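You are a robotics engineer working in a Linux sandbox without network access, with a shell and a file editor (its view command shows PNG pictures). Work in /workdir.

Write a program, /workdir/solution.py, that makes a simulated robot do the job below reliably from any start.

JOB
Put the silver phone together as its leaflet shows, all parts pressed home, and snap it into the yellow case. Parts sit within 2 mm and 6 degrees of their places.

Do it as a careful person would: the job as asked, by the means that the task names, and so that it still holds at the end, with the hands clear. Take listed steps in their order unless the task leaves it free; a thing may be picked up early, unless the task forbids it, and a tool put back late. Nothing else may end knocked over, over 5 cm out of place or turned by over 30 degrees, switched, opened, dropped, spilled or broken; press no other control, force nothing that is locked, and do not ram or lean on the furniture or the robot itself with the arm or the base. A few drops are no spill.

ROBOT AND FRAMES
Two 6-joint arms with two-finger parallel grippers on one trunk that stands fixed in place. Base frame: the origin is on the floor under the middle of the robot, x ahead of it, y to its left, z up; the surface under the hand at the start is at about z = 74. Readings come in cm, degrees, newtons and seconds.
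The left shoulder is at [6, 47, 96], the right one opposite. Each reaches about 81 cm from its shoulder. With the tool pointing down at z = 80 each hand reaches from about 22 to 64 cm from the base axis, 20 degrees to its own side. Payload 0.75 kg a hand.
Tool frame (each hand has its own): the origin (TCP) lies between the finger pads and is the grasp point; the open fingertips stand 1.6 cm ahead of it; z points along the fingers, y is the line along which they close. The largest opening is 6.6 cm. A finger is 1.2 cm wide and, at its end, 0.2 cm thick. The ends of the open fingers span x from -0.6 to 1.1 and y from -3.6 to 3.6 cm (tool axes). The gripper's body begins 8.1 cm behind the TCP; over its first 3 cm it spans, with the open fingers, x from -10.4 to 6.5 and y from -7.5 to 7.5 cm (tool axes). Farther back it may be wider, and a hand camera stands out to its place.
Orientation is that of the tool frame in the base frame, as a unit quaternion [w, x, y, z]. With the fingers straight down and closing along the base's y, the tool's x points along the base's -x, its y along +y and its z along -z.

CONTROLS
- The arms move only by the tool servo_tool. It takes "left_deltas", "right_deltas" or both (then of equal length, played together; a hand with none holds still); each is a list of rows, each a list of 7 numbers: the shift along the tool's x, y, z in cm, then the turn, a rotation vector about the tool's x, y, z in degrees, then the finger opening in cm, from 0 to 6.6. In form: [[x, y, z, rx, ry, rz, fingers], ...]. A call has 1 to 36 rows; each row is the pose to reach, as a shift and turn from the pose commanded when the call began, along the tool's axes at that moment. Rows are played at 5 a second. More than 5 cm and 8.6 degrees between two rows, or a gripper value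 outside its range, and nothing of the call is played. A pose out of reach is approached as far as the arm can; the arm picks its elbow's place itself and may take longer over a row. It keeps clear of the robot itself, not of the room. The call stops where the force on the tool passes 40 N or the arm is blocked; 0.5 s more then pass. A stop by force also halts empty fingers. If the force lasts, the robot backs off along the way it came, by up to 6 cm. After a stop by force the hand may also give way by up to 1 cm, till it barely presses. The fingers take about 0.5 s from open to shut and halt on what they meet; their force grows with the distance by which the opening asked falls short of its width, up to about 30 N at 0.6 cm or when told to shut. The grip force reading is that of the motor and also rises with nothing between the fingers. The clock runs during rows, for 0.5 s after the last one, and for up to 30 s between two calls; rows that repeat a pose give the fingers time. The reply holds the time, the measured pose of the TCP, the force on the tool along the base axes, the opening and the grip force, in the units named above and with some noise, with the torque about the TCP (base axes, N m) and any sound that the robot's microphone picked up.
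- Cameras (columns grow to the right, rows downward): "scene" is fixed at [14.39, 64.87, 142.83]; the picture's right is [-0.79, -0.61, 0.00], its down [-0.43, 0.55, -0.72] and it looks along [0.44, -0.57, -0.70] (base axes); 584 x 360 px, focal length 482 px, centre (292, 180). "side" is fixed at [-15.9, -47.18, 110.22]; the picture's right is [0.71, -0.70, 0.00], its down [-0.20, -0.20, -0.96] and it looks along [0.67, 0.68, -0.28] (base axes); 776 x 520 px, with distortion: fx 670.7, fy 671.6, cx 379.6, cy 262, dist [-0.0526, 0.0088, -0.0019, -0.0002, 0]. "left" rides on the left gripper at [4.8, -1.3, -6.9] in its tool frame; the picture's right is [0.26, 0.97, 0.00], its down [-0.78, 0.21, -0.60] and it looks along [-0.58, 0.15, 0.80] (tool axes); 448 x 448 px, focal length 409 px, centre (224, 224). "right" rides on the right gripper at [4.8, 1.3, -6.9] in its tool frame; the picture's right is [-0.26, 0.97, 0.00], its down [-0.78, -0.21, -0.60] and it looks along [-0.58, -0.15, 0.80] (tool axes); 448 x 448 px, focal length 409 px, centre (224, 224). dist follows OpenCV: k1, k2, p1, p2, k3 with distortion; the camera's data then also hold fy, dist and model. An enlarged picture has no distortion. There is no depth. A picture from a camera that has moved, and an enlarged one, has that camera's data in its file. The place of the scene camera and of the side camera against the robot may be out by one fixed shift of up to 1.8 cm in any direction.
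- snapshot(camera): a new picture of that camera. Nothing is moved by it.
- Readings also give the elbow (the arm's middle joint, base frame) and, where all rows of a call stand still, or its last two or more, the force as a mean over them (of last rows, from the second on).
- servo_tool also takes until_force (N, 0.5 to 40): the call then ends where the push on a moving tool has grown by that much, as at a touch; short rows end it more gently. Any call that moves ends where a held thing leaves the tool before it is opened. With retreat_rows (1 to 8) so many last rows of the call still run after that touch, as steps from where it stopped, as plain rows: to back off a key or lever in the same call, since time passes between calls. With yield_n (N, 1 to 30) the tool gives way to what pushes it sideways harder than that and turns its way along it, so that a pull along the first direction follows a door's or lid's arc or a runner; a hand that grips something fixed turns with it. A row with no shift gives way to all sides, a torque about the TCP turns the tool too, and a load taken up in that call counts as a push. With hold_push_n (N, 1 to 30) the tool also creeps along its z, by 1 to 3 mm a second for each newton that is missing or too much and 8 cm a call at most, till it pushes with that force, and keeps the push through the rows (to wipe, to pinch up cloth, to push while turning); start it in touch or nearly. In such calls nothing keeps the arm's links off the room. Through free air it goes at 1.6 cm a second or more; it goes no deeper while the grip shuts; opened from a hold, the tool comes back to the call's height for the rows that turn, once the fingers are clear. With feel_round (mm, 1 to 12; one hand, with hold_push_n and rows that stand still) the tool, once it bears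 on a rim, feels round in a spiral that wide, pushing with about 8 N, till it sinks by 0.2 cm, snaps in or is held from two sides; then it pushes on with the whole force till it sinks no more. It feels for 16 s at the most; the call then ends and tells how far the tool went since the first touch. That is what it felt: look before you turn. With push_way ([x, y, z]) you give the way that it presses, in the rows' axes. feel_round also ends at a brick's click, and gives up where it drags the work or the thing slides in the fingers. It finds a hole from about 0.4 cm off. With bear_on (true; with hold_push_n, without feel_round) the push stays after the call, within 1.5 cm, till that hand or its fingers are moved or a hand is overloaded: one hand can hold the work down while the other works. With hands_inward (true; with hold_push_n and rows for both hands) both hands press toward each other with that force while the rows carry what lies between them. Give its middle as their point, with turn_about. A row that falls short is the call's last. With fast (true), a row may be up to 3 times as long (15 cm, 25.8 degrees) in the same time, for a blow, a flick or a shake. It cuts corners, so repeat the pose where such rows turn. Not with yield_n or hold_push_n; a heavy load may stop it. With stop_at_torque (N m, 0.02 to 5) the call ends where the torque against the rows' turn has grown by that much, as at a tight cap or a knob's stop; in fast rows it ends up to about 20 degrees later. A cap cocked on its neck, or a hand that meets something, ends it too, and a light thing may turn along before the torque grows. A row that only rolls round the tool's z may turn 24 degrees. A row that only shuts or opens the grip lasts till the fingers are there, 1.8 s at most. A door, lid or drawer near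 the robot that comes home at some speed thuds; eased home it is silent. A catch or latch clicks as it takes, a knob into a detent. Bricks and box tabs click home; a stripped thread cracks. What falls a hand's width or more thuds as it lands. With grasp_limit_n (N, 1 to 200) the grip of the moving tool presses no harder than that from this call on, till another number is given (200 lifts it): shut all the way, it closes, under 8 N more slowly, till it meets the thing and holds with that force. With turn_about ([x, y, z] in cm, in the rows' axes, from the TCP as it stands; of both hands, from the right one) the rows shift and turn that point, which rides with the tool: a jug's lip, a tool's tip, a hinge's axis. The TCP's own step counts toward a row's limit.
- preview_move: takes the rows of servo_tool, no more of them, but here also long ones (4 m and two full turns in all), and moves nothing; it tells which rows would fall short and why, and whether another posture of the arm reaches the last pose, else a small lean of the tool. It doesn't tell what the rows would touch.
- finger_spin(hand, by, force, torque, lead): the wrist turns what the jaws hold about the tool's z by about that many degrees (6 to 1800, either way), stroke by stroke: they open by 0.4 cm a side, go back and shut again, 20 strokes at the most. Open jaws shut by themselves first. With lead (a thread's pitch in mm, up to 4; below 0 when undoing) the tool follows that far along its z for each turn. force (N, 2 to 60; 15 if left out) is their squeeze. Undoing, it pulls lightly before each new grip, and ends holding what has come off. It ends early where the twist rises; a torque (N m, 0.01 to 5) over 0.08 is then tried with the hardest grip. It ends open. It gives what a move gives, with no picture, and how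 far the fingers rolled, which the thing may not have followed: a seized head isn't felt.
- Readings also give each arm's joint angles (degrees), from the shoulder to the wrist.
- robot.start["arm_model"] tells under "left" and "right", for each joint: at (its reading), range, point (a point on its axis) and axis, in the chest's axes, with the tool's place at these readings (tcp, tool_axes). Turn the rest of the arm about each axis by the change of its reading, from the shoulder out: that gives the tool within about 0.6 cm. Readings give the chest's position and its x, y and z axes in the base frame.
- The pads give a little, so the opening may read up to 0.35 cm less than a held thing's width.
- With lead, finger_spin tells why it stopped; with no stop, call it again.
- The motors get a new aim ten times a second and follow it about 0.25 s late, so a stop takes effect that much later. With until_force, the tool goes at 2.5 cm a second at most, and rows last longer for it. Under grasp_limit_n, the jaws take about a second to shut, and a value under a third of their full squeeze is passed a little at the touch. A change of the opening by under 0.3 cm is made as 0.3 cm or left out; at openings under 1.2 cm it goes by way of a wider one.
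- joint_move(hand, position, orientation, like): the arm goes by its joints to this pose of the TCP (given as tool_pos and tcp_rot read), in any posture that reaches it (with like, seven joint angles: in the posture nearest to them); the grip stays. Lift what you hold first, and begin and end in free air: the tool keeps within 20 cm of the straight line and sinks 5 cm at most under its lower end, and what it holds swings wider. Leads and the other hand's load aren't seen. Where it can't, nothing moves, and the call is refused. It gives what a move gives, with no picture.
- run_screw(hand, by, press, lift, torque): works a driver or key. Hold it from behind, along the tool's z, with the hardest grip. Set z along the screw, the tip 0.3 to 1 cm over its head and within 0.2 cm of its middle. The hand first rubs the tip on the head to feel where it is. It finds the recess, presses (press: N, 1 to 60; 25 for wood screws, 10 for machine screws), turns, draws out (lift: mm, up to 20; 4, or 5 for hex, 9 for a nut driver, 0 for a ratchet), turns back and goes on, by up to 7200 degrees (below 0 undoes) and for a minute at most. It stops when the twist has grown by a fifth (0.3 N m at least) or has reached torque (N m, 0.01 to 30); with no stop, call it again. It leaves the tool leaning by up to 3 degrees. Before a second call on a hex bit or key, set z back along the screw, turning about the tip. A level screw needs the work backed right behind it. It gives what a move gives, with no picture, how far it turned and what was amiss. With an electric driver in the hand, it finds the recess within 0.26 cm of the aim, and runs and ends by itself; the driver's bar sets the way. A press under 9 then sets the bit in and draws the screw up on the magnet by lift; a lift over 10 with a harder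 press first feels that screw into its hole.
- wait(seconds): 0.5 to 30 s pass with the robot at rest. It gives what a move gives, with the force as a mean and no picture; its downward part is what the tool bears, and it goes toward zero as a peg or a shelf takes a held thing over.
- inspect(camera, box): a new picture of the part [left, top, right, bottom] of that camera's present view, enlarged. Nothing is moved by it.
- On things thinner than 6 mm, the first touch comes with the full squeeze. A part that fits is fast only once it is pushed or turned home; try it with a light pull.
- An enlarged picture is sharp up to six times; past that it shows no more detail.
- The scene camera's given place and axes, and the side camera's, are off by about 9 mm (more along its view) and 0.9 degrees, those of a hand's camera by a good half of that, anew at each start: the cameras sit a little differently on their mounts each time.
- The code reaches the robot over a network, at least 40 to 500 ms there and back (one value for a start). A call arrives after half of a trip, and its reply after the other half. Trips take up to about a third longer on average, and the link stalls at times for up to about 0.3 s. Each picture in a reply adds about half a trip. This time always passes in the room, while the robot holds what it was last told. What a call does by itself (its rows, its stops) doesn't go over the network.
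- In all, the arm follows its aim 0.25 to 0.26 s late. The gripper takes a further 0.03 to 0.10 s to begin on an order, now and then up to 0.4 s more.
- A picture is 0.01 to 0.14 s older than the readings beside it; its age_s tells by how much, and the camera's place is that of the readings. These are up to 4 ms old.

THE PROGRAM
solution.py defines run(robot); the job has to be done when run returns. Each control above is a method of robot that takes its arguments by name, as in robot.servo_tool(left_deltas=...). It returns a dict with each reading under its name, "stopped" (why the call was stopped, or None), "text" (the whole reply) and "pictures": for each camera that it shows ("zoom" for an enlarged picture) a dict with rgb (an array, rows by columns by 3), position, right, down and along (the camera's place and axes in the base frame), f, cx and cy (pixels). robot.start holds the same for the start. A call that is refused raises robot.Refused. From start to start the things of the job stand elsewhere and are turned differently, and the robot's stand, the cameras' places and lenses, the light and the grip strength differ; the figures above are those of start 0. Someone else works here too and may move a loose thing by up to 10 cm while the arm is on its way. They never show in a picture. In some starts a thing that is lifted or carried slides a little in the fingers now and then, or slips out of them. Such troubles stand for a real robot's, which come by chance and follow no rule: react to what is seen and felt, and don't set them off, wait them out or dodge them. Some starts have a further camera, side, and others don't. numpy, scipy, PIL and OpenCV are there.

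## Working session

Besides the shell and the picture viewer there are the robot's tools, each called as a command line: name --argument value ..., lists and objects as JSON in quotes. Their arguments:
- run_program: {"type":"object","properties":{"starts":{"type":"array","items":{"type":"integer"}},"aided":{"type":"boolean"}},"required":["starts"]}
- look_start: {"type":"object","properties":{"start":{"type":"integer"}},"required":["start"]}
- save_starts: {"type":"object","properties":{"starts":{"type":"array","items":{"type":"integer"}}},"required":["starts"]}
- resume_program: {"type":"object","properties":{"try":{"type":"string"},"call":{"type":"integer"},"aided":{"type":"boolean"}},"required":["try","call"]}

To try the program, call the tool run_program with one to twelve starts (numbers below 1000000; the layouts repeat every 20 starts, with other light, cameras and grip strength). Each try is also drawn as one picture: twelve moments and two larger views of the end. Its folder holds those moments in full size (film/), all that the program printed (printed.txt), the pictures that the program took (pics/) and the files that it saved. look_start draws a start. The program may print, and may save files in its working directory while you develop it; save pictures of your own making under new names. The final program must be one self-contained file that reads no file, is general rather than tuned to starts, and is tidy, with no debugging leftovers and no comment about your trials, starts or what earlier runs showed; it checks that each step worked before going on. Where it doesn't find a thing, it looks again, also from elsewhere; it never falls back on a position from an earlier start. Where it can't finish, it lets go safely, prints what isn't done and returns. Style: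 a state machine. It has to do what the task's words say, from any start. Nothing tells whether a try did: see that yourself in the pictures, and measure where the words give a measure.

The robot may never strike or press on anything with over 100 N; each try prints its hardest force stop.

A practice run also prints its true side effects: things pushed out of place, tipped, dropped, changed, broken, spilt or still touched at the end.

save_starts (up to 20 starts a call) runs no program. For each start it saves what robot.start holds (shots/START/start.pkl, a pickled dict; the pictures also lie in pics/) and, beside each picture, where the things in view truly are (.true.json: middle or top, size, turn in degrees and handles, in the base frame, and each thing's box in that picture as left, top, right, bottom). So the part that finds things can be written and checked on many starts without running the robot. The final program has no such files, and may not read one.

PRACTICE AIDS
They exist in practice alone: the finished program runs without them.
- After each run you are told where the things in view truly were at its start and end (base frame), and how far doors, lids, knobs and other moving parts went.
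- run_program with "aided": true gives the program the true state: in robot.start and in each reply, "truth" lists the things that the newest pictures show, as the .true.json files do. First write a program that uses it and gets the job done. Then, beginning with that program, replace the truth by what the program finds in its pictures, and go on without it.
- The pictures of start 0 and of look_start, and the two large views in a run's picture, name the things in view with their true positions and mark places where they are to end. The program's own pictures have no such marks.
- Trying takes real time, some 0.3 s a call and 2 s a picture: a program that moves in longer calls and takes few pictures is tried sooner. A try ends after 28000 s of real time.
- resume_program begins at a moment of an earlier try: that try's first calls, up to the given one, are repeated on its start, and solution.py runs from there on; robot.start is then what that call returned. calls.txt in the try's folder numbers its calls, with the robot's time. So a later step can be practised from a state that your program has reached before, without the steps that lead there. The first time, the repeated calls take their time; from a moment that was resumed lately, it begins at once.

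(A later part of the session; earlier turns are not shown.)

```bash
cd /workdir && cat src/d_things.py
```

```text
# ---------------------------------------------------------------- the things of the job
# Each thing's origin is the middle of its underside. Once put together, all have their axes alike.

TABLE = 74.0
BOARD_TOP, RISER_TOP = 0.47, 1.3            # parts lie ready on foam risers, which stand on two boards
FLOOR, RIB, RIM = 0.107, 0.337, 0.626       # heights within the frame
CASE_FLOOR, CASE_WALL = 0.15, 0.86
DOWN = pose(turn=np.diag([-1.0, 1, -1]))    # a hand that points down
OPEN = 6.6
LEANS = (0, 12, -12, 22, -22, 29, -29, 35, -35)

POCKETS = {
    "camera": (-5.151, 1.252, 1.768, 2.271), "earpiece": (-5.150, -1.248, 1.467, 2.170),
    "logic": (-2.901, 0, 2.267, 5.069), "battery": (1.293, 0, 5.762, 5.068), "speaker": (5.191, 1.530, 1.667, 1.708),
    "charger": (5.189, -0.231, 1.664, 1.526), "motor": (5.190, -1.761, 1.664, 1.224),
}


@dataclass
class Grasp:
    hand: np.ndarray        # in the thing's axes
    width: float
    opening: float          # of the jaws on their way down
    lean: float
    bite: float             # how far the fingertips reach down the sides
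    cost: float


def grasps(outline, turns, bite, shifts=(0,), wall=None, drawback=0, rooms=(1.4, 0.7, 0.3)):
    """Ways to take a block with this outline between the fingertips: across its whole width, or by one wall that thick."""
    middle, size = outline.corners.mean(0), np.ptp(outline.corners, axis=0)
    for turn, shift, lean in itertools.product(turns, shifts, LEANS):
        width = size[1 if turn % 180 == 0 else 0]
        for side in (0,) if wall is None else (-1, 1):
            place = (shift, side * (width - (wall or 0)) / 2, 0.3 * abs(math.sin(math.radians(lean))) - bite)
            hand = flat(*middle, outline.z, turn) @ pose(place, rot([0, lean, 0])) @ DOWN
            cost = drawback + 0.06 * abs(lean) + 0.25 * abs(shift)
            for room in rooms:
                yield Grasp(hand, wall or width, min(OPEN, (wall or width) + room), lean, bite, cost + 0.55 / room - 0.39)


def block(corners, low, high):
    return [[*corners.min(0), low], [*corners.max(0), high]]


def walls(sx, sy, thick, height):
    x, y = sx / 2, sy / 2
    return [[[-x, -y, 0], [x, thick - y, height]], [[-x, y - thick, 0], [x, y, height]],
            [[-x, -y, 0], [thick - x, y, height]], [[x - thick, -y, 0], [x, y, height]]]


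def ribs(sx, sy):
    """The frame's inside, but for its pockets."""
    xs = sorted({-sx / 2, sx / 2, *[round(x + side * w / 2, 1) for x, _, w, _ in POCKETS.values() for side in (-1, 1)]})
        cuts = [y + side * h / 2 for x, y, w, h in POCKETS.values() if abs(a + b - 2 * x) < w for side in (-1, 1)]
        ys = sorted([-sy / 2, sy / 2, *cuts])
        yield from ([[a, c, 0], [b, d, RIB]] for c, d in zip(ys[::2], ys[1::2]))


class Thing:
    """How a thing looks (outlines, blocks), what room it takes (solids), how it is held and where it belongs."""

    def __init__(self, key, name, size, outlines, spacing, blocks=(), solids=None, turns=360):
        self.key, self.name, self.size, self.turns = key, name, np.array(size), turns
        self.outlines, self.blocks, self.spacing = outlines, list(blocks), spacing
        self.shape = Shape(outlines, spacing, blocks)
        self.solids = solids or [block(box(0, 0, *size[:2]), 0, size[2])]
        self.grasps, self.squeeze, self.snaps = [], 10, True
        self.slack = np.array((0.2, 2) if self.wide else (0.12, 3))     # cm and degrees by which a push may find it off its seat
        self.base, self.seat, self.drop = None, None, 0.0
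        self.T, self.lost, self.level, self.half_seen = None, True, False, False
        self.face_down, self.reverse = False, None      # shape, solids, grasps and symmetry the other way up

    def belongs(self, base, place, drop):
        """Its seat in another thing, and the least height over that seat from which it is let go."""
        self.base, self.seat, self.drop = base, pose(place), drop

    @property
    def wide(self):
        return self.size.max() > 10

    @property
    def small(self):
        return self.size.max() < 5.5

    @property
    def thin(self):
        return self.size[2] < 0.15

    def corners(self, grow=0.0):
        x, y, h = self.size[0] / 2 + grow, self.size[1] / 2 + grow, self.size[2]
        return np.array([(a, b, c) for c in (0, h) for a, b in [(x, y), (-x, y), (-x, -y), (x, -y)]])

    def footprint(self, grow=0.0, T=None):
        return carry(self.T if T is None else T, self.corners(grow)[:4])[:, :2].astype(np.float32)

    def turn_over(self):
        """From now on the thing is taken to lie the other way up."""
        before = self.shape, self.solids, self.grasps, self.turns
        self.shape, self.solids, self.grasps, self.turns = self.reverse
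        self.reverse, self.face_down = before, not self.face_down

    def outlines_beside(self, part):
        """Those that still show with this part in its seat."""
        return [o for o in self.outlines if part.key not in (o.tag, "screen")]

    def take_in(self, part):
        """From now on the part is a piece of this thing."""
        x, y, z = part.seat[:3, 3]
        added = part.outlines[1:] if part.small else part.outlines
        self.outlines = self.outlines_beside(part) + [
            replace(o, corners=o.corners + (x, y), z=o.z + z, foot=o.foot and o.foot + z) for o in added]
        self.shape = Shape(self.outlines, self.spacing, self.blocks)
        self.solids = self.solids + list(np.array(part.solids) + (x, y, z))
        self.size[2] = max(self.size[2], z + part.size[2])
        self.grasps = [grasp for grasp in self.grasps if grasp.width > 1]       # now too heavy to be held by one wall


def make_board():
    return Thing("board", "parts board", (17, 17, BOARD_TOP), [Outline(box(0, 0, 17, 17, 0.4), BOARD_TOP, "light")], 0.4, turns=90)


def make_riser(size):
    """The foam under a part of this size."""
    sx, sy, height = size[0] - 0.5, size[1] - 0.5, RISER_TOP - BOARD_TOP
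    return Thing("riser", "riser", (sx, sy, height), [Outline(box(0, 0, sx, sy), height, "pink")], 0.2, turns=180)


def make_case():
    outlines = [Outline(box(0, 0, 13.293, 6.375, 1.12), 0.823, "yellow", 0.243),
                Outline(box(-5.157, 1.247, 1.71, 1.71), 0.17, "blue", 0.128, True, "frame")]
    solids = walls(13.3, 6.38, 0.21, CASE_WALL) + [block(box(0, 0, 13.3, 6.38), 0, CASE_FLOOR)]
    case = Thing("case", "yellow case", (13.3, 6.38, CASE_WALL), outlines, 0.2, walls(13.1, 6.2, 0.12, 0.8), solids)
    case.grasps = [*grasps(outlines[0], (0, 180), 0.42, (0, -2, 2, -4, 4), 0.2), *grasps(outlines[0], (90, 270), 0.42, wall=0.2)]
    case.squeeze = 20
    return case


def make_frame(case):
    outlines = [Outline(box(*place), RIB, "light", FLOOR, True, key) for key, place in POCKETS.items()]
    outlines += [Outline(box(-2.901, 0, 1.206, 3.008), FLOOR, "warm", tag="logic"),
                 Outline(disc(-5.150, 1.252, 0.606), FLOOR, "dark", tag="camera"),
                 Outline(box(0, 0, 12.46, 5.56, 0.75), RIM, "dark"),
                 Outline(box(0, 0, 12.78, 5.885, 0.9), RIM, "warm", weight=0.5)]
    rim = walls(12.78, 5.885, 0.16, RIM)
    bends = [block(np.array([(6.3, 2.85), corner]) * sides, 0, RIM)
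             for corner in [(5.7, 2.67), (5.92, 2.47), (6.11, 2.27)] for sides in itertools.product((1, -1), repeat=2)]
    solids = [*rim, *bends, *ribs(12.78, 5.885), block(outlines[-1].corners, 0, FLOOR)]
    frame = Thing("frame", "phone", (12.78, 5.885, RIM), outlines, 0.15, rim, solids)
    frame.grasps = [*grasps(outlines[-1], (0, 180), 0.43, (0, -1.2, 1.2, -2.4, 2.4)),
                    *grasps(outlines[-1], (0, 180), 0.25, (0.6,), 0.16, 6),
                    *grasps(outlines[-1], (90, 270), 0.3, (-1.4, 1.4), 0.16, 12)]
    frame.squeeze, frame.slack[0] = 22, 0.4
    frame.belongs(case, (0, 0, CASE_FLOOR), CASE_WALL - CASE_FLOOR + 0.13)
    return frame


def make_parts(frame):
    """The parts, in the leaflet's order."""
    def part(key, name, size, outlines, spacing=0.07, raised=(), turns=360, bite=0.29, shifts=(0, -0.3, 0.3)):
        blocks = [block(outlines[k].corners, outlines[0].z, outlines[k].z) for k in raised]
        thing = Thing(key, name, size, outlines, spacing, blocks, turns=turns)
        thing.grasps = list(grasps(outlines[0], (0, 180) if size[0] > OPEN else (0, 90, 180, 270), bite, shifts))
        if key in POCKETS:
            thing.belongs(frame, (*POCKETS[key][:2], FLOOR), RIB - FLOOR + 0.05)
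        return thing

    logic = part("logic", "logic board", (2.2, 5.0, 0.29), [
        Outline(box(0, 0, 2.202, 5.004, 0.1), 0.087, "green", 0.05), Outline(box(0, 1.555, 1.815, 1.512), 0.284, "light"),
        Outline(box(-0.403, -0.095, 0.903, 1.295), 0.29, "dark", 0.087, tag="shield", weight=0.3),
        Outline(box(0.601, -0.097, 0.418, 1.315), 0.287, "warm", tag="shield"),
        Outline(box(0.101, -1.951, 1.324, 0.817), 0.278, "red")], 0.1, (1, 2, 3, 4))
    shield = part("shield", "shield lid", (1.9, 1.67, 0.11), [
        Outline(box(0, 0, 1.893, 1.668, 0.1), 0.106, "any", 0.05), Outline(box(-0.468, 0, 0.296, 0.9), 0.21, "yellow", 0.106),
        Outline(box(0.348, 0, 0.875, 0.89), 0.375, "any", weight=0.6)], raised=(1, 2))
    earpiece = part("earpiece", "earpiece", (1.4, 2.1, 0.37), [
        Outline(box(0, 0, 1.404, 2.105, 0.1), 0.341, "dark", 0.05, weight=0.3), Outline(box(0, 0, 0.614, 1.414), 0.376, "light"),
        Outline(box(0, 0, 0.305, 1.106), 0.376, "dark")], turns=180)
    camera = part("camera", "camera module", (1.7, 2.2, 0.42), [
        Outline(box(0, 0, 1.694, 2.192, 0.1), 0.401, "any", 0.05), Outline(box(0.381, 0, 0.865, 0.905), 0.43, "warm"),
        Outline(box(0.6, 0, 0.302, 0.996), 0.431, "dark")])
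    charger = part("charger", "charging board", (1.6, 1.46, 0.39), [
        Outline(box(0, 0, 1.605, 1.459, 0.1), 0.096, "navy", 0.05), Outline(box(-0.451, 0, 0.31, 0.92), 0.222, "yellow"),
        Outline(box(0.351, 0, 0.86, 0.893), 0.396, "any")], raised=(1, 2))
    motor = part("motor", "vibration motor", (1.6, 1.165, 0.37), [
        Outline(box(0, 0, 1.603, 1.166, 0.1), 0.355, "warm", 0.05), Outline(box(0, 0, 1.018, 0.617), 0.376, "blue")], turns=180)
    speaker = part("speaker", "loudspeaker", (1.6, 1.64, 0.4), [
        Outline(box(0, 0, 1.601, 1.643, 0.1), 0.378, "dark", 0.05, weight=0.3), Outline(disc(0, 0, 0.614), 0.411, "light"),
        Outline(disc(0, 0, 0.319)[::2], 0.411, "dark")], turns=180)
    battery = part("battery", "battery", (5.69, 4.99, 0.41), [
        Outline(box(0, 0, 5.69, 4.99, 0.12), 0.413, "red", 0.056), Outline(box(2.353, 0, 0.812, 4.804), 0.413, "green"),
        Outline(box(2.405, -1.207, 0.379, 1.087), 0.413, "dark")], 0.15, bite=0.32, shifts=(0, -0.8, 0.8, -1.6, 1.6))
    screen = part("screen", "screen", (12.64, 5.744, 0.305), [
        Outline(box(0, 0, 12.64, 5.744, 0.8), 0.305, "any", 0.144),
        Outline(np.array([(-5.829, -1.158), (-5.829, -2.594), (-4.331, -2.594)]), 0.305, "yellow", tag="mark"),
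        Outline(box(-6.003, 0, 0.213, 1.34, 0.08), 0.305, "light")], 0.15, shifts=(0, -1.2, 1.2, -2.4, 2.4))
    for thing in (logic, shield, earpiece, camera, charger, motor, speaker, battery):
        edge, height = thing.outlines[0], thing.size[2]
        back = Outline(edge.corners, height, edge.contrast, height + edge.foot - edge.z)
        lens_plate = [Outline(box(0, 0, 1.502, 2.002), height, "dark"), Outline(disc(0, 0, 0.6), height, "light", weight=0.3)]
        shape = Shape(lens_plate if thing is camera else [back], thing.spacing)
        thing.reverse = shape, thing.solids, list(grasps(back, (0, 90, 180, 270), 0.27)), 180
    for board in (logic, charger):
        board.solids = [block(o.corners, 0, o.z) for o in board.outlines]
    logic.grasps += grasps(logic.outlines[1], (90, 270), 0.18, drawback=3)
    charger.grasps += grasps(charger.outlines[2], (0, 180), 0.28, drawback=2, rooms=(0.3,))
    shield.belongs(frame, (-2.9, -0.1, 0.39), 0.1)
    screen.belongs(frame, (0, 0, 0.54), 0.3)
    battery.squeeze = screen.squeeze = 16
    shield.slack[0] = 0.1
    for tight in (earpiece, motor, speaker):
        tight.snaps, tight.slack = False, np.array((0.055, 2.5))
    return [logic, shield, earpiece, camera, charger, motor, speaker, battery, screen]
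```

```bash
cd /workdir && cat src/i_bench.py
```

```text
# ---------------------------------------------------------------- the bench: what lies where

SURE, LIKELY, BARELY = 0.82, 0.73, 0.62     # merits of a sighting


class Lost(Trouble):
    def __init__(self, thing):
        super().__init__("the " + thing.name + " isn't where it was")
        thing.lost = True


class Gone(Trouble):
    def __init__(self, thing):
        super().__init__("the " + thing.name + " is nowhere to be seen")


class Bench:
    """Keeps track of the things, and takes the hands over them."""

    def __init__(self, robot):
        self.arms = [Arm(robot, side) for side in ("left", "right")]
        self.case = make_case()
        self.frame = make_frame(self.case)
        self.parts = make_parts(self.frame)
        self.battery = self.parts[-2]
        self.loose = [self.case, self.frame, *self.parts]       # things that aren't yet fast in another
        self.boards, self.pad, self.risers = [make_board(), make_board()], make_riser(self.battery.size), []
        self.map = Map(self.arms, [*self.boards, self.pad, *self.loose])
        self.chart = Chart()
        self.area = None        # the outline of the table's part that the job takes up

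    def lying(self, *apart):
        """The things whose places on the table are known."""
        carried = [arm.load for arm in self.arms]
        return [thing for thing in [*self.boards, self.pad, *self.risers, *self.loose]
                if not thing.lost and thing not in apart and thing not in carried]

    def lying_on(self, thing, *apart):
        """The loose things that lie on this one."""
        upper = []
        for other in self.lying(thing, *apart):
            area, common = cv2.intersectConvexConvex(thing.footprint(), other.footprint())
            if other in self.loose and area > 0.02:
                spot = common.reshape(-1, 2).mean(0)
                a, b = [T[2, 3] - T[:2, 2] @ (spot - T[:2, 3]) / T[2, 2] for T in (thing.T, other.T)]
                upper += [other] * bool(b - a > math.copysign(0.22, other.size.max() - thing.size.max()))
        return upper

    # Moves over the things.

    def ceiling(self):
        tops = [carry(thing.T, thing.corners())[:, 2].max() for thing in self.lying()]
        return max([TABLE + 2.0, *tops]) + 1.6

    def rise(self, arm):
        hang = 0 if arm.load is None else arm.hand[2, 3] - carry(arm.hand @ arm.held, arm.load.corners())[:, 2].min()
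        short = self.ceiling() + max(hang, 0) - arm.hand[2, 3]
        if short > 0.6:
            arm.glide(raised(arm.hand, short), stride=2)
        if not arm.aim_known:
            arm.reset_aim()

    def park(self, arm):
        if not arm.parked:
            self.move(arm, arm.berth)
            arm.parked = True

    def travel(self, arm, hand, grip=None):
        """Takes a hand to this pose, with the other hand out of its way."""
        for other in self.arms:
            if other is not arm:
                self.park(other)
        self.move(arm, hand, grip)

    def move(self, arm, hand, grip=None):
        """Takes a hand to this pose, over what lies on the table and round what stands high."""
        arm.parked = False
        if not arm.aim_known or norm(arm.hand[:2, 3] - hand[:2, 3]) > 1 or norm(between(arm.hand, hand)[3:]) > 10:
            self.rise(arm)
            for end in (arm.hand, hand):
                detour = self.room_to_turn(arm, end)
                if detour is not end:
                    arm.glide(detour, stride=3)
        arm.glide(hand, grip, 4 if arm.load is None else 3)

    def room_to_turn(self, arm, hand):
        """This pose, or one nearer to the middle of the bench if a turn of the hand could strike something there."""
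        for _ in range(8):
            if all(self.chart.crowding(hand @ flat(0, 0, 0, turn)) < 1 for turn in range(0, 360, 45)):
                break
            way = self.area.mean(0) - hand[:2, 3]
            moved = pose((*2 * way / norm(way), 0)) @ hand
            hand = hand if arm.angles_for(moved, 4) is None else moved
        return hand

    def above(self, hand, height=3):
        return raised(hand, max(height, self.ceiling() + 0.3 - hand[2, 3]))

    def hover(self, arm, hand, height=3, grip=None):
        self.travel(arm, self.above(hand, height), grip)

    def peer(self, point, distance, swing=0.0, arm=None):
        """A picture of this spot, taken with the hand that is best placed for it."""
        for arm in [arm] if arm else sorted(self.arms, key=lambda a: norm(a.shoulder - point) + 30 * (a.load is not None)):
            for farther in (0, 5, 10):
                hand = arm.viewpoint(point, distance + farther, swing * np.sign(arm.shoulder[1]))
                if hand is not None and self.chart.crowding(hand) < 0.5:
                    self.travel(arm, hand, OPEN if arm.load is None else None)
                    picture = arm.look()
                    if self.area is not None:
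                        self.chart.note(self.shaded(picture), self.lying())
                    return picture
        return None

    def vantage(self, arm, hand, thing):
        """A pose beside this one from which the hand's camera sees much of the thing, past the fingers and their load.

        The load stays away from the table's edge."""
        picture = self.shaded(arm.adopt(copy.deepcopy(arm.lens)))
        facing, inland = thing.shape.out[:, :2] ** 2, depth_within(reshaped(self.chart.low, cv2.MORPH_CLOSE, 2))

        def worth(view):
            shown = picture.shows(picture.project(carry(inv(view @ arm.mount) @ thing.T, thing.shape.top)))
            brink = max(0, 4 - at_spots(inland, (view @ arm.held)[:2, 3]))
            return min(0.4, *(shown @ facing / facing.sum(0))) - 0.012 * norm(view[:3, 3] - hand[:3, 3]) - 0.08 * brink

        views = [pose(hand[:3, :3] @ (x, y, 0) * (1, 1, 0)) @ hand for x in (-3, 0, 2, 4, 7) for y in (-6, -3, 0, 3, 6)]
        return next((view for view in sorted(views, key=worth, reverse=True)
                     if arm.angles_for(view, 8) is not None and self.chart.crowding(view) < 0.5), hand)

    # Sightings.

    def shaded(self, picture, things=()):
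        """The picture without these things, and without what the hand holds."""
        picture, arm = copy.copy(picture), picture.arm
        picture.clear = picture.clear.copy()
        for thing in things:
            picture.cover(carry(inv(camera_of(picture)) @ thing.T, thing.corners(0.08)), 2)
        if arm.load is not None:
            picture.cover(carry(inv(arm.mount) @ arm.held, arm.load.corners(0.03)), 2)
        return picture

    def ground(self, T):
        """The height of the table, board or riser on which a thing with about this pose may lie flat."""
        spot = tuple(map(float, T[:2, 3]))
        if all(cv2.pointPolygonTest(board.footprint(), spot, False) < 0 for board in self.boards):
            return TABLE
        return TABLE + min((BOARD_TOP, RISER_TOP), key=lambda z: abs(TABLE + z - T[2, 3]))

    def note(self, picture, thing, found):
        """Takes a sighting into the map, and gives the pose that it shows."""
        T = camera_of(picture) @ found.T
        level, size = self.ground(T), thing.size.max()
        borne = any(cv2.intersectConvexConvex(thing.footprint(0, T), other.footprint())[0] > 0.02
                    for other in self.lying(thing) if other in self.loose and other.size.max() > size)
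        doubt = 1 + (thing.face_down and T[2, 3] < TABLE)       # a plain back tells little of its height
        lies_flat = not borne and abs(T[2, 3] - level) < 0.22 + 0.6 * doubt / size and tilt_of(T) < 1.2 + 6 * doubt / size
        moved = thing.lost or not (lies_flat and thing.level) or abs(thing.T[2, 3] - level) > 0.2 or np.any(
            np.abs(between(thing.T, T)[[0, 1, 5]]) > 3 * self.map.spread(picture.arm, picture.q, thing)[[0, 1, 5]] + (0, 0, 1))
        if not moved:
            self.map.loosen(thing, (0.1, 0.1, 0, 0, 0, 0.5))
        elif lies_flat:
            self.map.place(thing, flat(T[0, 3], T[1, 3], level, yaw_of(T)), FLAT)
        else:
            self.map.place(thing, T, ADRIFT)
        self.map.learn(picture.arm, picture.q, thing, found)
        thing.T = raised(thing.T, max(0, TABLE - thing.T[2, 3]))
        thing.lost, thing.level = False, lies_flat
        return camera_of(picture) @ found.T

    def match(self, picture, thing, half, height, under=None):
        """The fit of a thing that should be within 'half' cm of where it was, and within 'height' cm as high.

        A part that has been laid in its seat there is named as 'under'."""
        picture = self.shaded(picture, self.lying_on(thing, under))
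        shape = thing.shape if under is None else Shape(thing.outlines_beside(under), thing.spacing, thing.blocks)
        tilt = 0.4 if thing.level else 4
        lifts, spread = (-height, 0, height) if height > 0.15 else (0,), (0.3, 0.3, 0.6 * height, tilt, tilt, 3)
        unmoved = refine(picture, shape, inv(camera_of(picture)) @ thing.T, spread, 0.2)
        fits = hunt(picture, thing, thing.T, half, 3 + 2 * half, lifts, spread, 2, shape=shape)
        found = max([unmoved, *fits], key=lambda f: f.merit + 0.02 * (f is unmoved))
        if found.score < 0.6 or found.seen < 0.06:
            raise Lost(thing)
        return found

    def measure(self, arm, thing, half, picture=None, under=None, height=0.25):
        """The pose of a thing under the hand."""
        picture = picture or arm.look(carry(thing.T, thing.corners(half)))
        return self.note(picture, thing, self.match(picture, thing, half, height, under))

    def still_lies(self, arm, thing):
        """Whether the thing is where it lay, and hasn't come up with the hand's load."""
        try:
            return self.measure(arm, thing, 1.5)[2, 3] < TABLE + 0.3
        except Lost:
            thing.lost = False
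            return False

    def measure_in_seat(self, arm, thing):
        """The pose of a thing's seat, and a fit of the thing that is given in the seat's axes."""
        base, lie = thing.base, inv(thing.base.T) @ thing.T
        picture = arm.look(carry(thing.T, thing.corners(2)))
        under = thing if norm(between(thing.seat, lie)[:2]) < 0.7 else None
        T = self.measure(arm, base, 1, picture, under) if base.outlines_beside(thing) else base.T
        thing.T = T @ raised(lie, max(0, FLOOR - lie[2, 3]))
        found = self.match(picture, thing, 1, 0.12)
        return T @ thing.seat, replace(found, T=inv(T @ thing.seat) @ self.note(picture, thing, found))

    def follow(self, arm, thing, T, picture=None):
        """Mends a pose that this hand has only just measured, by whatever a new picture shows of the thing."""
        picture = self.shaded(picture or arm.look(carry(T, thing.corners(0.5))), self.lying_on(thing))
        tilt = 0.3 if thing.level else 2
        found = refine(picture, thing.shape, inv(camera_of(picture)) @ T, (0.08, 0.08, 0.05, tilt, tilt, 0.5), 0.15)
        if found.seen < 0.04:
            return T
        return camera_of(picture) @ found.T if found.score > 0.65 else self.measure(arm, thing, 0.8, picture)

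    def pick_out(self, picture, thing, plane, half):
        """Looks for the thing in a picture that was just taken, and closer in enlarged ones. Gives its sightings."""
        sightings, picture = [], self.shaded(picture)
        roughs = hunt(picture, thing, plane, half, 180, (0,), ADRIFT * (1, 1, 0.6, 1, 1, 1), 12 if thing.face_down else 4)
        for rough in [rough for rough in roughs if not thing.face_down or is_plain(picture, thing, rough.T, 0.35, 18)][:4]:
            T = camera_of(picture) @ rough.T
            taken = any(np.all(np.abs(between(other.T, T)[:2]) < other.size[:2] / 2) for other in self.lying(thing)
                        if other in self.loose and other.small and thing.small)
            if rough.merit < 0.25 or taken or not TABLE - 1.5 < T[2, 3] < TABLE + 3:
                continue
            zoom = self.shaded(picture.arm.look(carry(T, thing.corners(0.7))))
            fits = [refine(zoom, thing.shape, inv(camera_of(zoom)) @ T, ADRIFT, 0.3)]
            fits += hunt(zoom, thing, flat(*T[:3, 3], yaw_of(T)), 0.8, 180 if thing.size.max() < 3 else 6, (-0.5, 0.5), ADRIFT, 2)
            found = right_way_round(zoom, thing, max(fits, key=lambda f: f.merit), ADRIFT)
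            T, mark = camera_of(zoom) @ found.T, found.found[thing.shape.tags == "mark"]
            if TABLE - 0.7 < T[2, 3] < TABLE + 2.5 and tilt_of(T) < 35 and np.nansum(mark) >= 0.4 * len(mark):
                sightings.append((zoom, found))
                if found.merit > SURE:
                    break
        return sightings

    def trust(self, thing, sightings, least):
        """Notes the best of these sightings if it has that merit."""
        picture, found = max(sightings, key=lambda sighting: sighting[1].merit, default=(None, None))
        if found and found.merit > least:
            self.note(picture, thing, found)
            thing.half_seen = False
        return bool(found and found.merit > least)

    def look_for(self, thing, spots=(), pictures=None):
        """Looks for a thing, and for its back: from three sides where it was last seen, and then over these spots.

        Tells whether it was found. If a list is given, the pictures are added to it."""
        last = self.area.mean(0) if thing.T is None else thing.T[:2, 3]
        spots = sorted(spots, key=lambda spot: norm(spot - last))
        views = [(0, last), (-50, last), (50, last), *itertools.product((0, -50, 35), spots)]
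        distance, sightings = 26 if thing.small else 33, []
        if thing.face_down:
            thing.turn_over()
        for count, (swing, spot) in enumerate(views):
            plane = pose((*spot, TABLE + 0.6))
            picture = self.peer(plane[:3, 3], distance, swing)
            if picture is None:
                continue
            sightings = sorted(sightings + self.pick_out(picture, thing, plane, distance / 2), key=lambda s: s[1].merit)[-1:]
            least = BARELY if thing in (self.battery, self.case, self.frame) else np.interp(count, (0, 2), (SURE, LIKELY))
            if self.trust(thing, sightings, least) or thing.reverse and self.find_back(picture, thing, plane, distance / 2):
                return True
            if pictures is not None:
                pictures.append(picture)
        return False

    def find_back(self, picture, thing, plane, half):
        """Looks whether a part lies face down here.

        Its back is a plain rectangle, as the risers and the case's opening are, and the shield's is like the frame's pockets."""
        thing.turn_over()
        decoys = [self.case, self.pad, *self.risers] + [self.frame] * (thing.key == "shield")
        decoys = [other for other in decoys if not other.lost]
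        sightings = self.pick_out(self.shaded(picture, decoys), thing, plane, half)
        if not self.trust(thing, [(zoom, found) for zoom, found in sightings if is_plain(zoom, thing, found.T, 0.17, 10)], SURE):
            thing.turn_over()
        return thing.face_down

    def seek(self, thing):
        """Looks for a thing all over the bench."""
        pitch = 13 if thing.small else 16
        low, high = self.area.min(0) - 3, self.area.max(0) + 3
        lines = [np.linspace(a + pitch / 2, b - pitch / 2, math.ceil((b - a) / pitch)) for a, b in zip(low, high)]
        if not self.look_for(thing, list(itertools.product(*lines))):
            raise Gone(thing)

    def strange_spot(self, pictures, near, apart):
        """Where these pictures show something unknown near this spot, and away from those others."""
        things, cell, n = self.lying(), 0.1, 100
        spots = near + cell * np.mgrid[-n:n + 1, -n:n + 1].transpose(1, 2, 0)
        maps = [strange_corners(self.shaded(picture, [thing for thing in things if thing.small]), things,
                                pose((*near, TABLE + 0.6)), (n + 0.5) * cell, cell) for picture in pictures]
        strange = np.median(maps, axis=0) * at_spots(reshaped(self.chart.low, cv2.MORPH_ERODE, CELL), spots)
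        strange = (cv2.GaussianBlur(strange, (0, 0), 0.5 / cell) + 0.004) / (1 + np.square(spots - near).sum(2) / 50)
        for spot in apart:
            strange[np.linalg.norm(spots - spot, axis=2) < 2] *= 0.3
        return spots[np.unravel_index(np.argmax(strange), strange.shape)]

    # The first look round.

    def survey(self):
        for arm in self.arms:
            self.park(arm)
        pictures = [self.peer(np.array([x, math.copysign(y, arm.shoulder[1]), TABLE]), 40, arm=arm)
                    for arm in self.arms for x, y in ((33, 6), (50, 6), (50, 28), (33, 28))]
        pictures = [picture for picture in pictures if picture]
        self.find_boards(pictures)
        for thing in (self.frame, self.case, self.battery):
            self.find_roughly(pictures, thing)
        self.take_stock(pictures)
        small = [part for part in self.parts if part is not self.battery]
        for swing, board in itertools.product((-55, 35), sorted(self.boards, key=lambda b: b.T[1, 3])):
            picture = self.peer(board.T[:3, 3], 29, swing)
            found = refine(picture, board.shape, inv(camera_of(picture)) @ board.T, ADRIFT, 0.8)
            if found.score > 0.8:
                self.map.learn(picture.arm, picture.q, board, found)
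            self.find_on_board(picture, board, small)
        for thing in (self.battery, self.case, self.frame):
            self.seek(thing)
        for thing in (self.battery, self.case, self.frame):
            thing.half_seen = bool(self.lying_on(thing))
        self.take_stock(pictures)

    def take_stock(self, pictures):
        self.area = cv2.convexHull(np.vstack([thing.footprint() for thing in self.lying()])).reshape(-1, 2)
        for picture in pictures:
            self.chart.note(picture, self.lying())

    def find_boards(self, pictures):
        """Finds the two boards. They lie flat, so each sight of them tells how the arm errs."""
        sightings = [(found, picture) for picture in pictures
                     for found in hunt(picture, self.boards[0], pose(middle_of(picture)), 20, 45, (-2, 0, 2), (2, 2, 2.5, 5, 5, 5), 3, 2.2)
                     if found.score > 0.84 and found.seen > 0.45]
        used = set()
        for found, picture in sorted(sightings, key=lambda s: -s[0].merit):
            T = camera_of(picture) @ found.T
            board = next((b for b in self.boards if b.lost or norm(b.T[:2, 3] - T[:2, 3]) < 8), None)
            if board is None or (board, picture) in used:
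                continue
            used.add((board, picture))
            if board.lost:
                self.map.place(board, flat(T[0, 3], T[1, 3], TABLE, yaw_of(T)), (4, 4, 0.02, 0.05, 0.05, 10))
                board.lost = False
            turn = flat(0, 0, 0, 90 * round((yaw_of(board.T) - yaw_of(T)) / 90))
            self.map.learn(picture.arm, picture.q, board, refine(picture, board.shape, found.T @ turn, (1, 1, 1, 3, 3, 3), 0.15))
        if any(board.lost for board in self.boards):
            raise Trouble("the parts boards weren't found")

    def find_roughly(self, pictures, thing):
        """Notes where the thing seems to be, for a closer look."""
        middle, best = np.mean([board.T[:2, 3] for board in self.boards], axis=0), 0.4
        for picture in sorted(pictures, key=lambda p: norm(middle_of(p)[:2] - middle)):
            for found in hunt(picture, thing, pose(middle_of(picture)), 22, 180, (0.2,), ADRIFT, 2):
                T = camera_of(picture) @ found.T
                if found.merit > best and np.all(np.abs(T[:2, 3] - middle) < (25, 36)):
                    best, thing.T = found.merit, T
            if best > 0.88:
                break

    def find_on_board(self, picture, board, parts):
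        """Picks out those of the parts that lie on this board, and the risers there."""
        for part in sorted(parts, key=lambda p: -p.size.max()):
            sightings = self.pick_out(picture, part, raised(board.T, RISER_TOP), 8.5) if part.lost else []
            sightings = [(zoom, self.on_riser(zoom, part, found)) for zoom, found in sightings]
            if self.trust(part, sightings, LIKELY - 0.05) and part.T[2, 3] > TABLE + 1:
                riser = make_riser(part.size)
                riser.T, riser.lost = flat(*part.T[:2, 3], TABLE + BOARD_TOP, yaw_of(part.T)), False
                self.risers.append(riser)
        if self.pad.lost:
            fits = hunt(picture, self.pad, raised(board.T, BOARD_TOP), 6.5, 90, (0,), FLAT, 1)
            if fits and fits[0].merit > 0.55:
                self.note(picture, self.pad, fits[0])

    @staticmethod
    def on_riser(picture, thing, found):
        """This fit of a thing, or one that has it flat on a riser if that is nearly as good."""
        camera = camera_of(picture)
        eye, T = camera[:3, 3], camera @ found.T
        spot = eye + (T[:3, 3] - eye) * (TABLE + RISER_TOP - eye[2]) / (T[2, 3] - eye[2])
        level = refine(picture, thing.shape, inv(camera) @ flat(*spot, yaw_of(T)), FLAT, 0.1)
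        return level if level.merit > max(found.merit - 0.12, LIKELY - 0.05) else found
```

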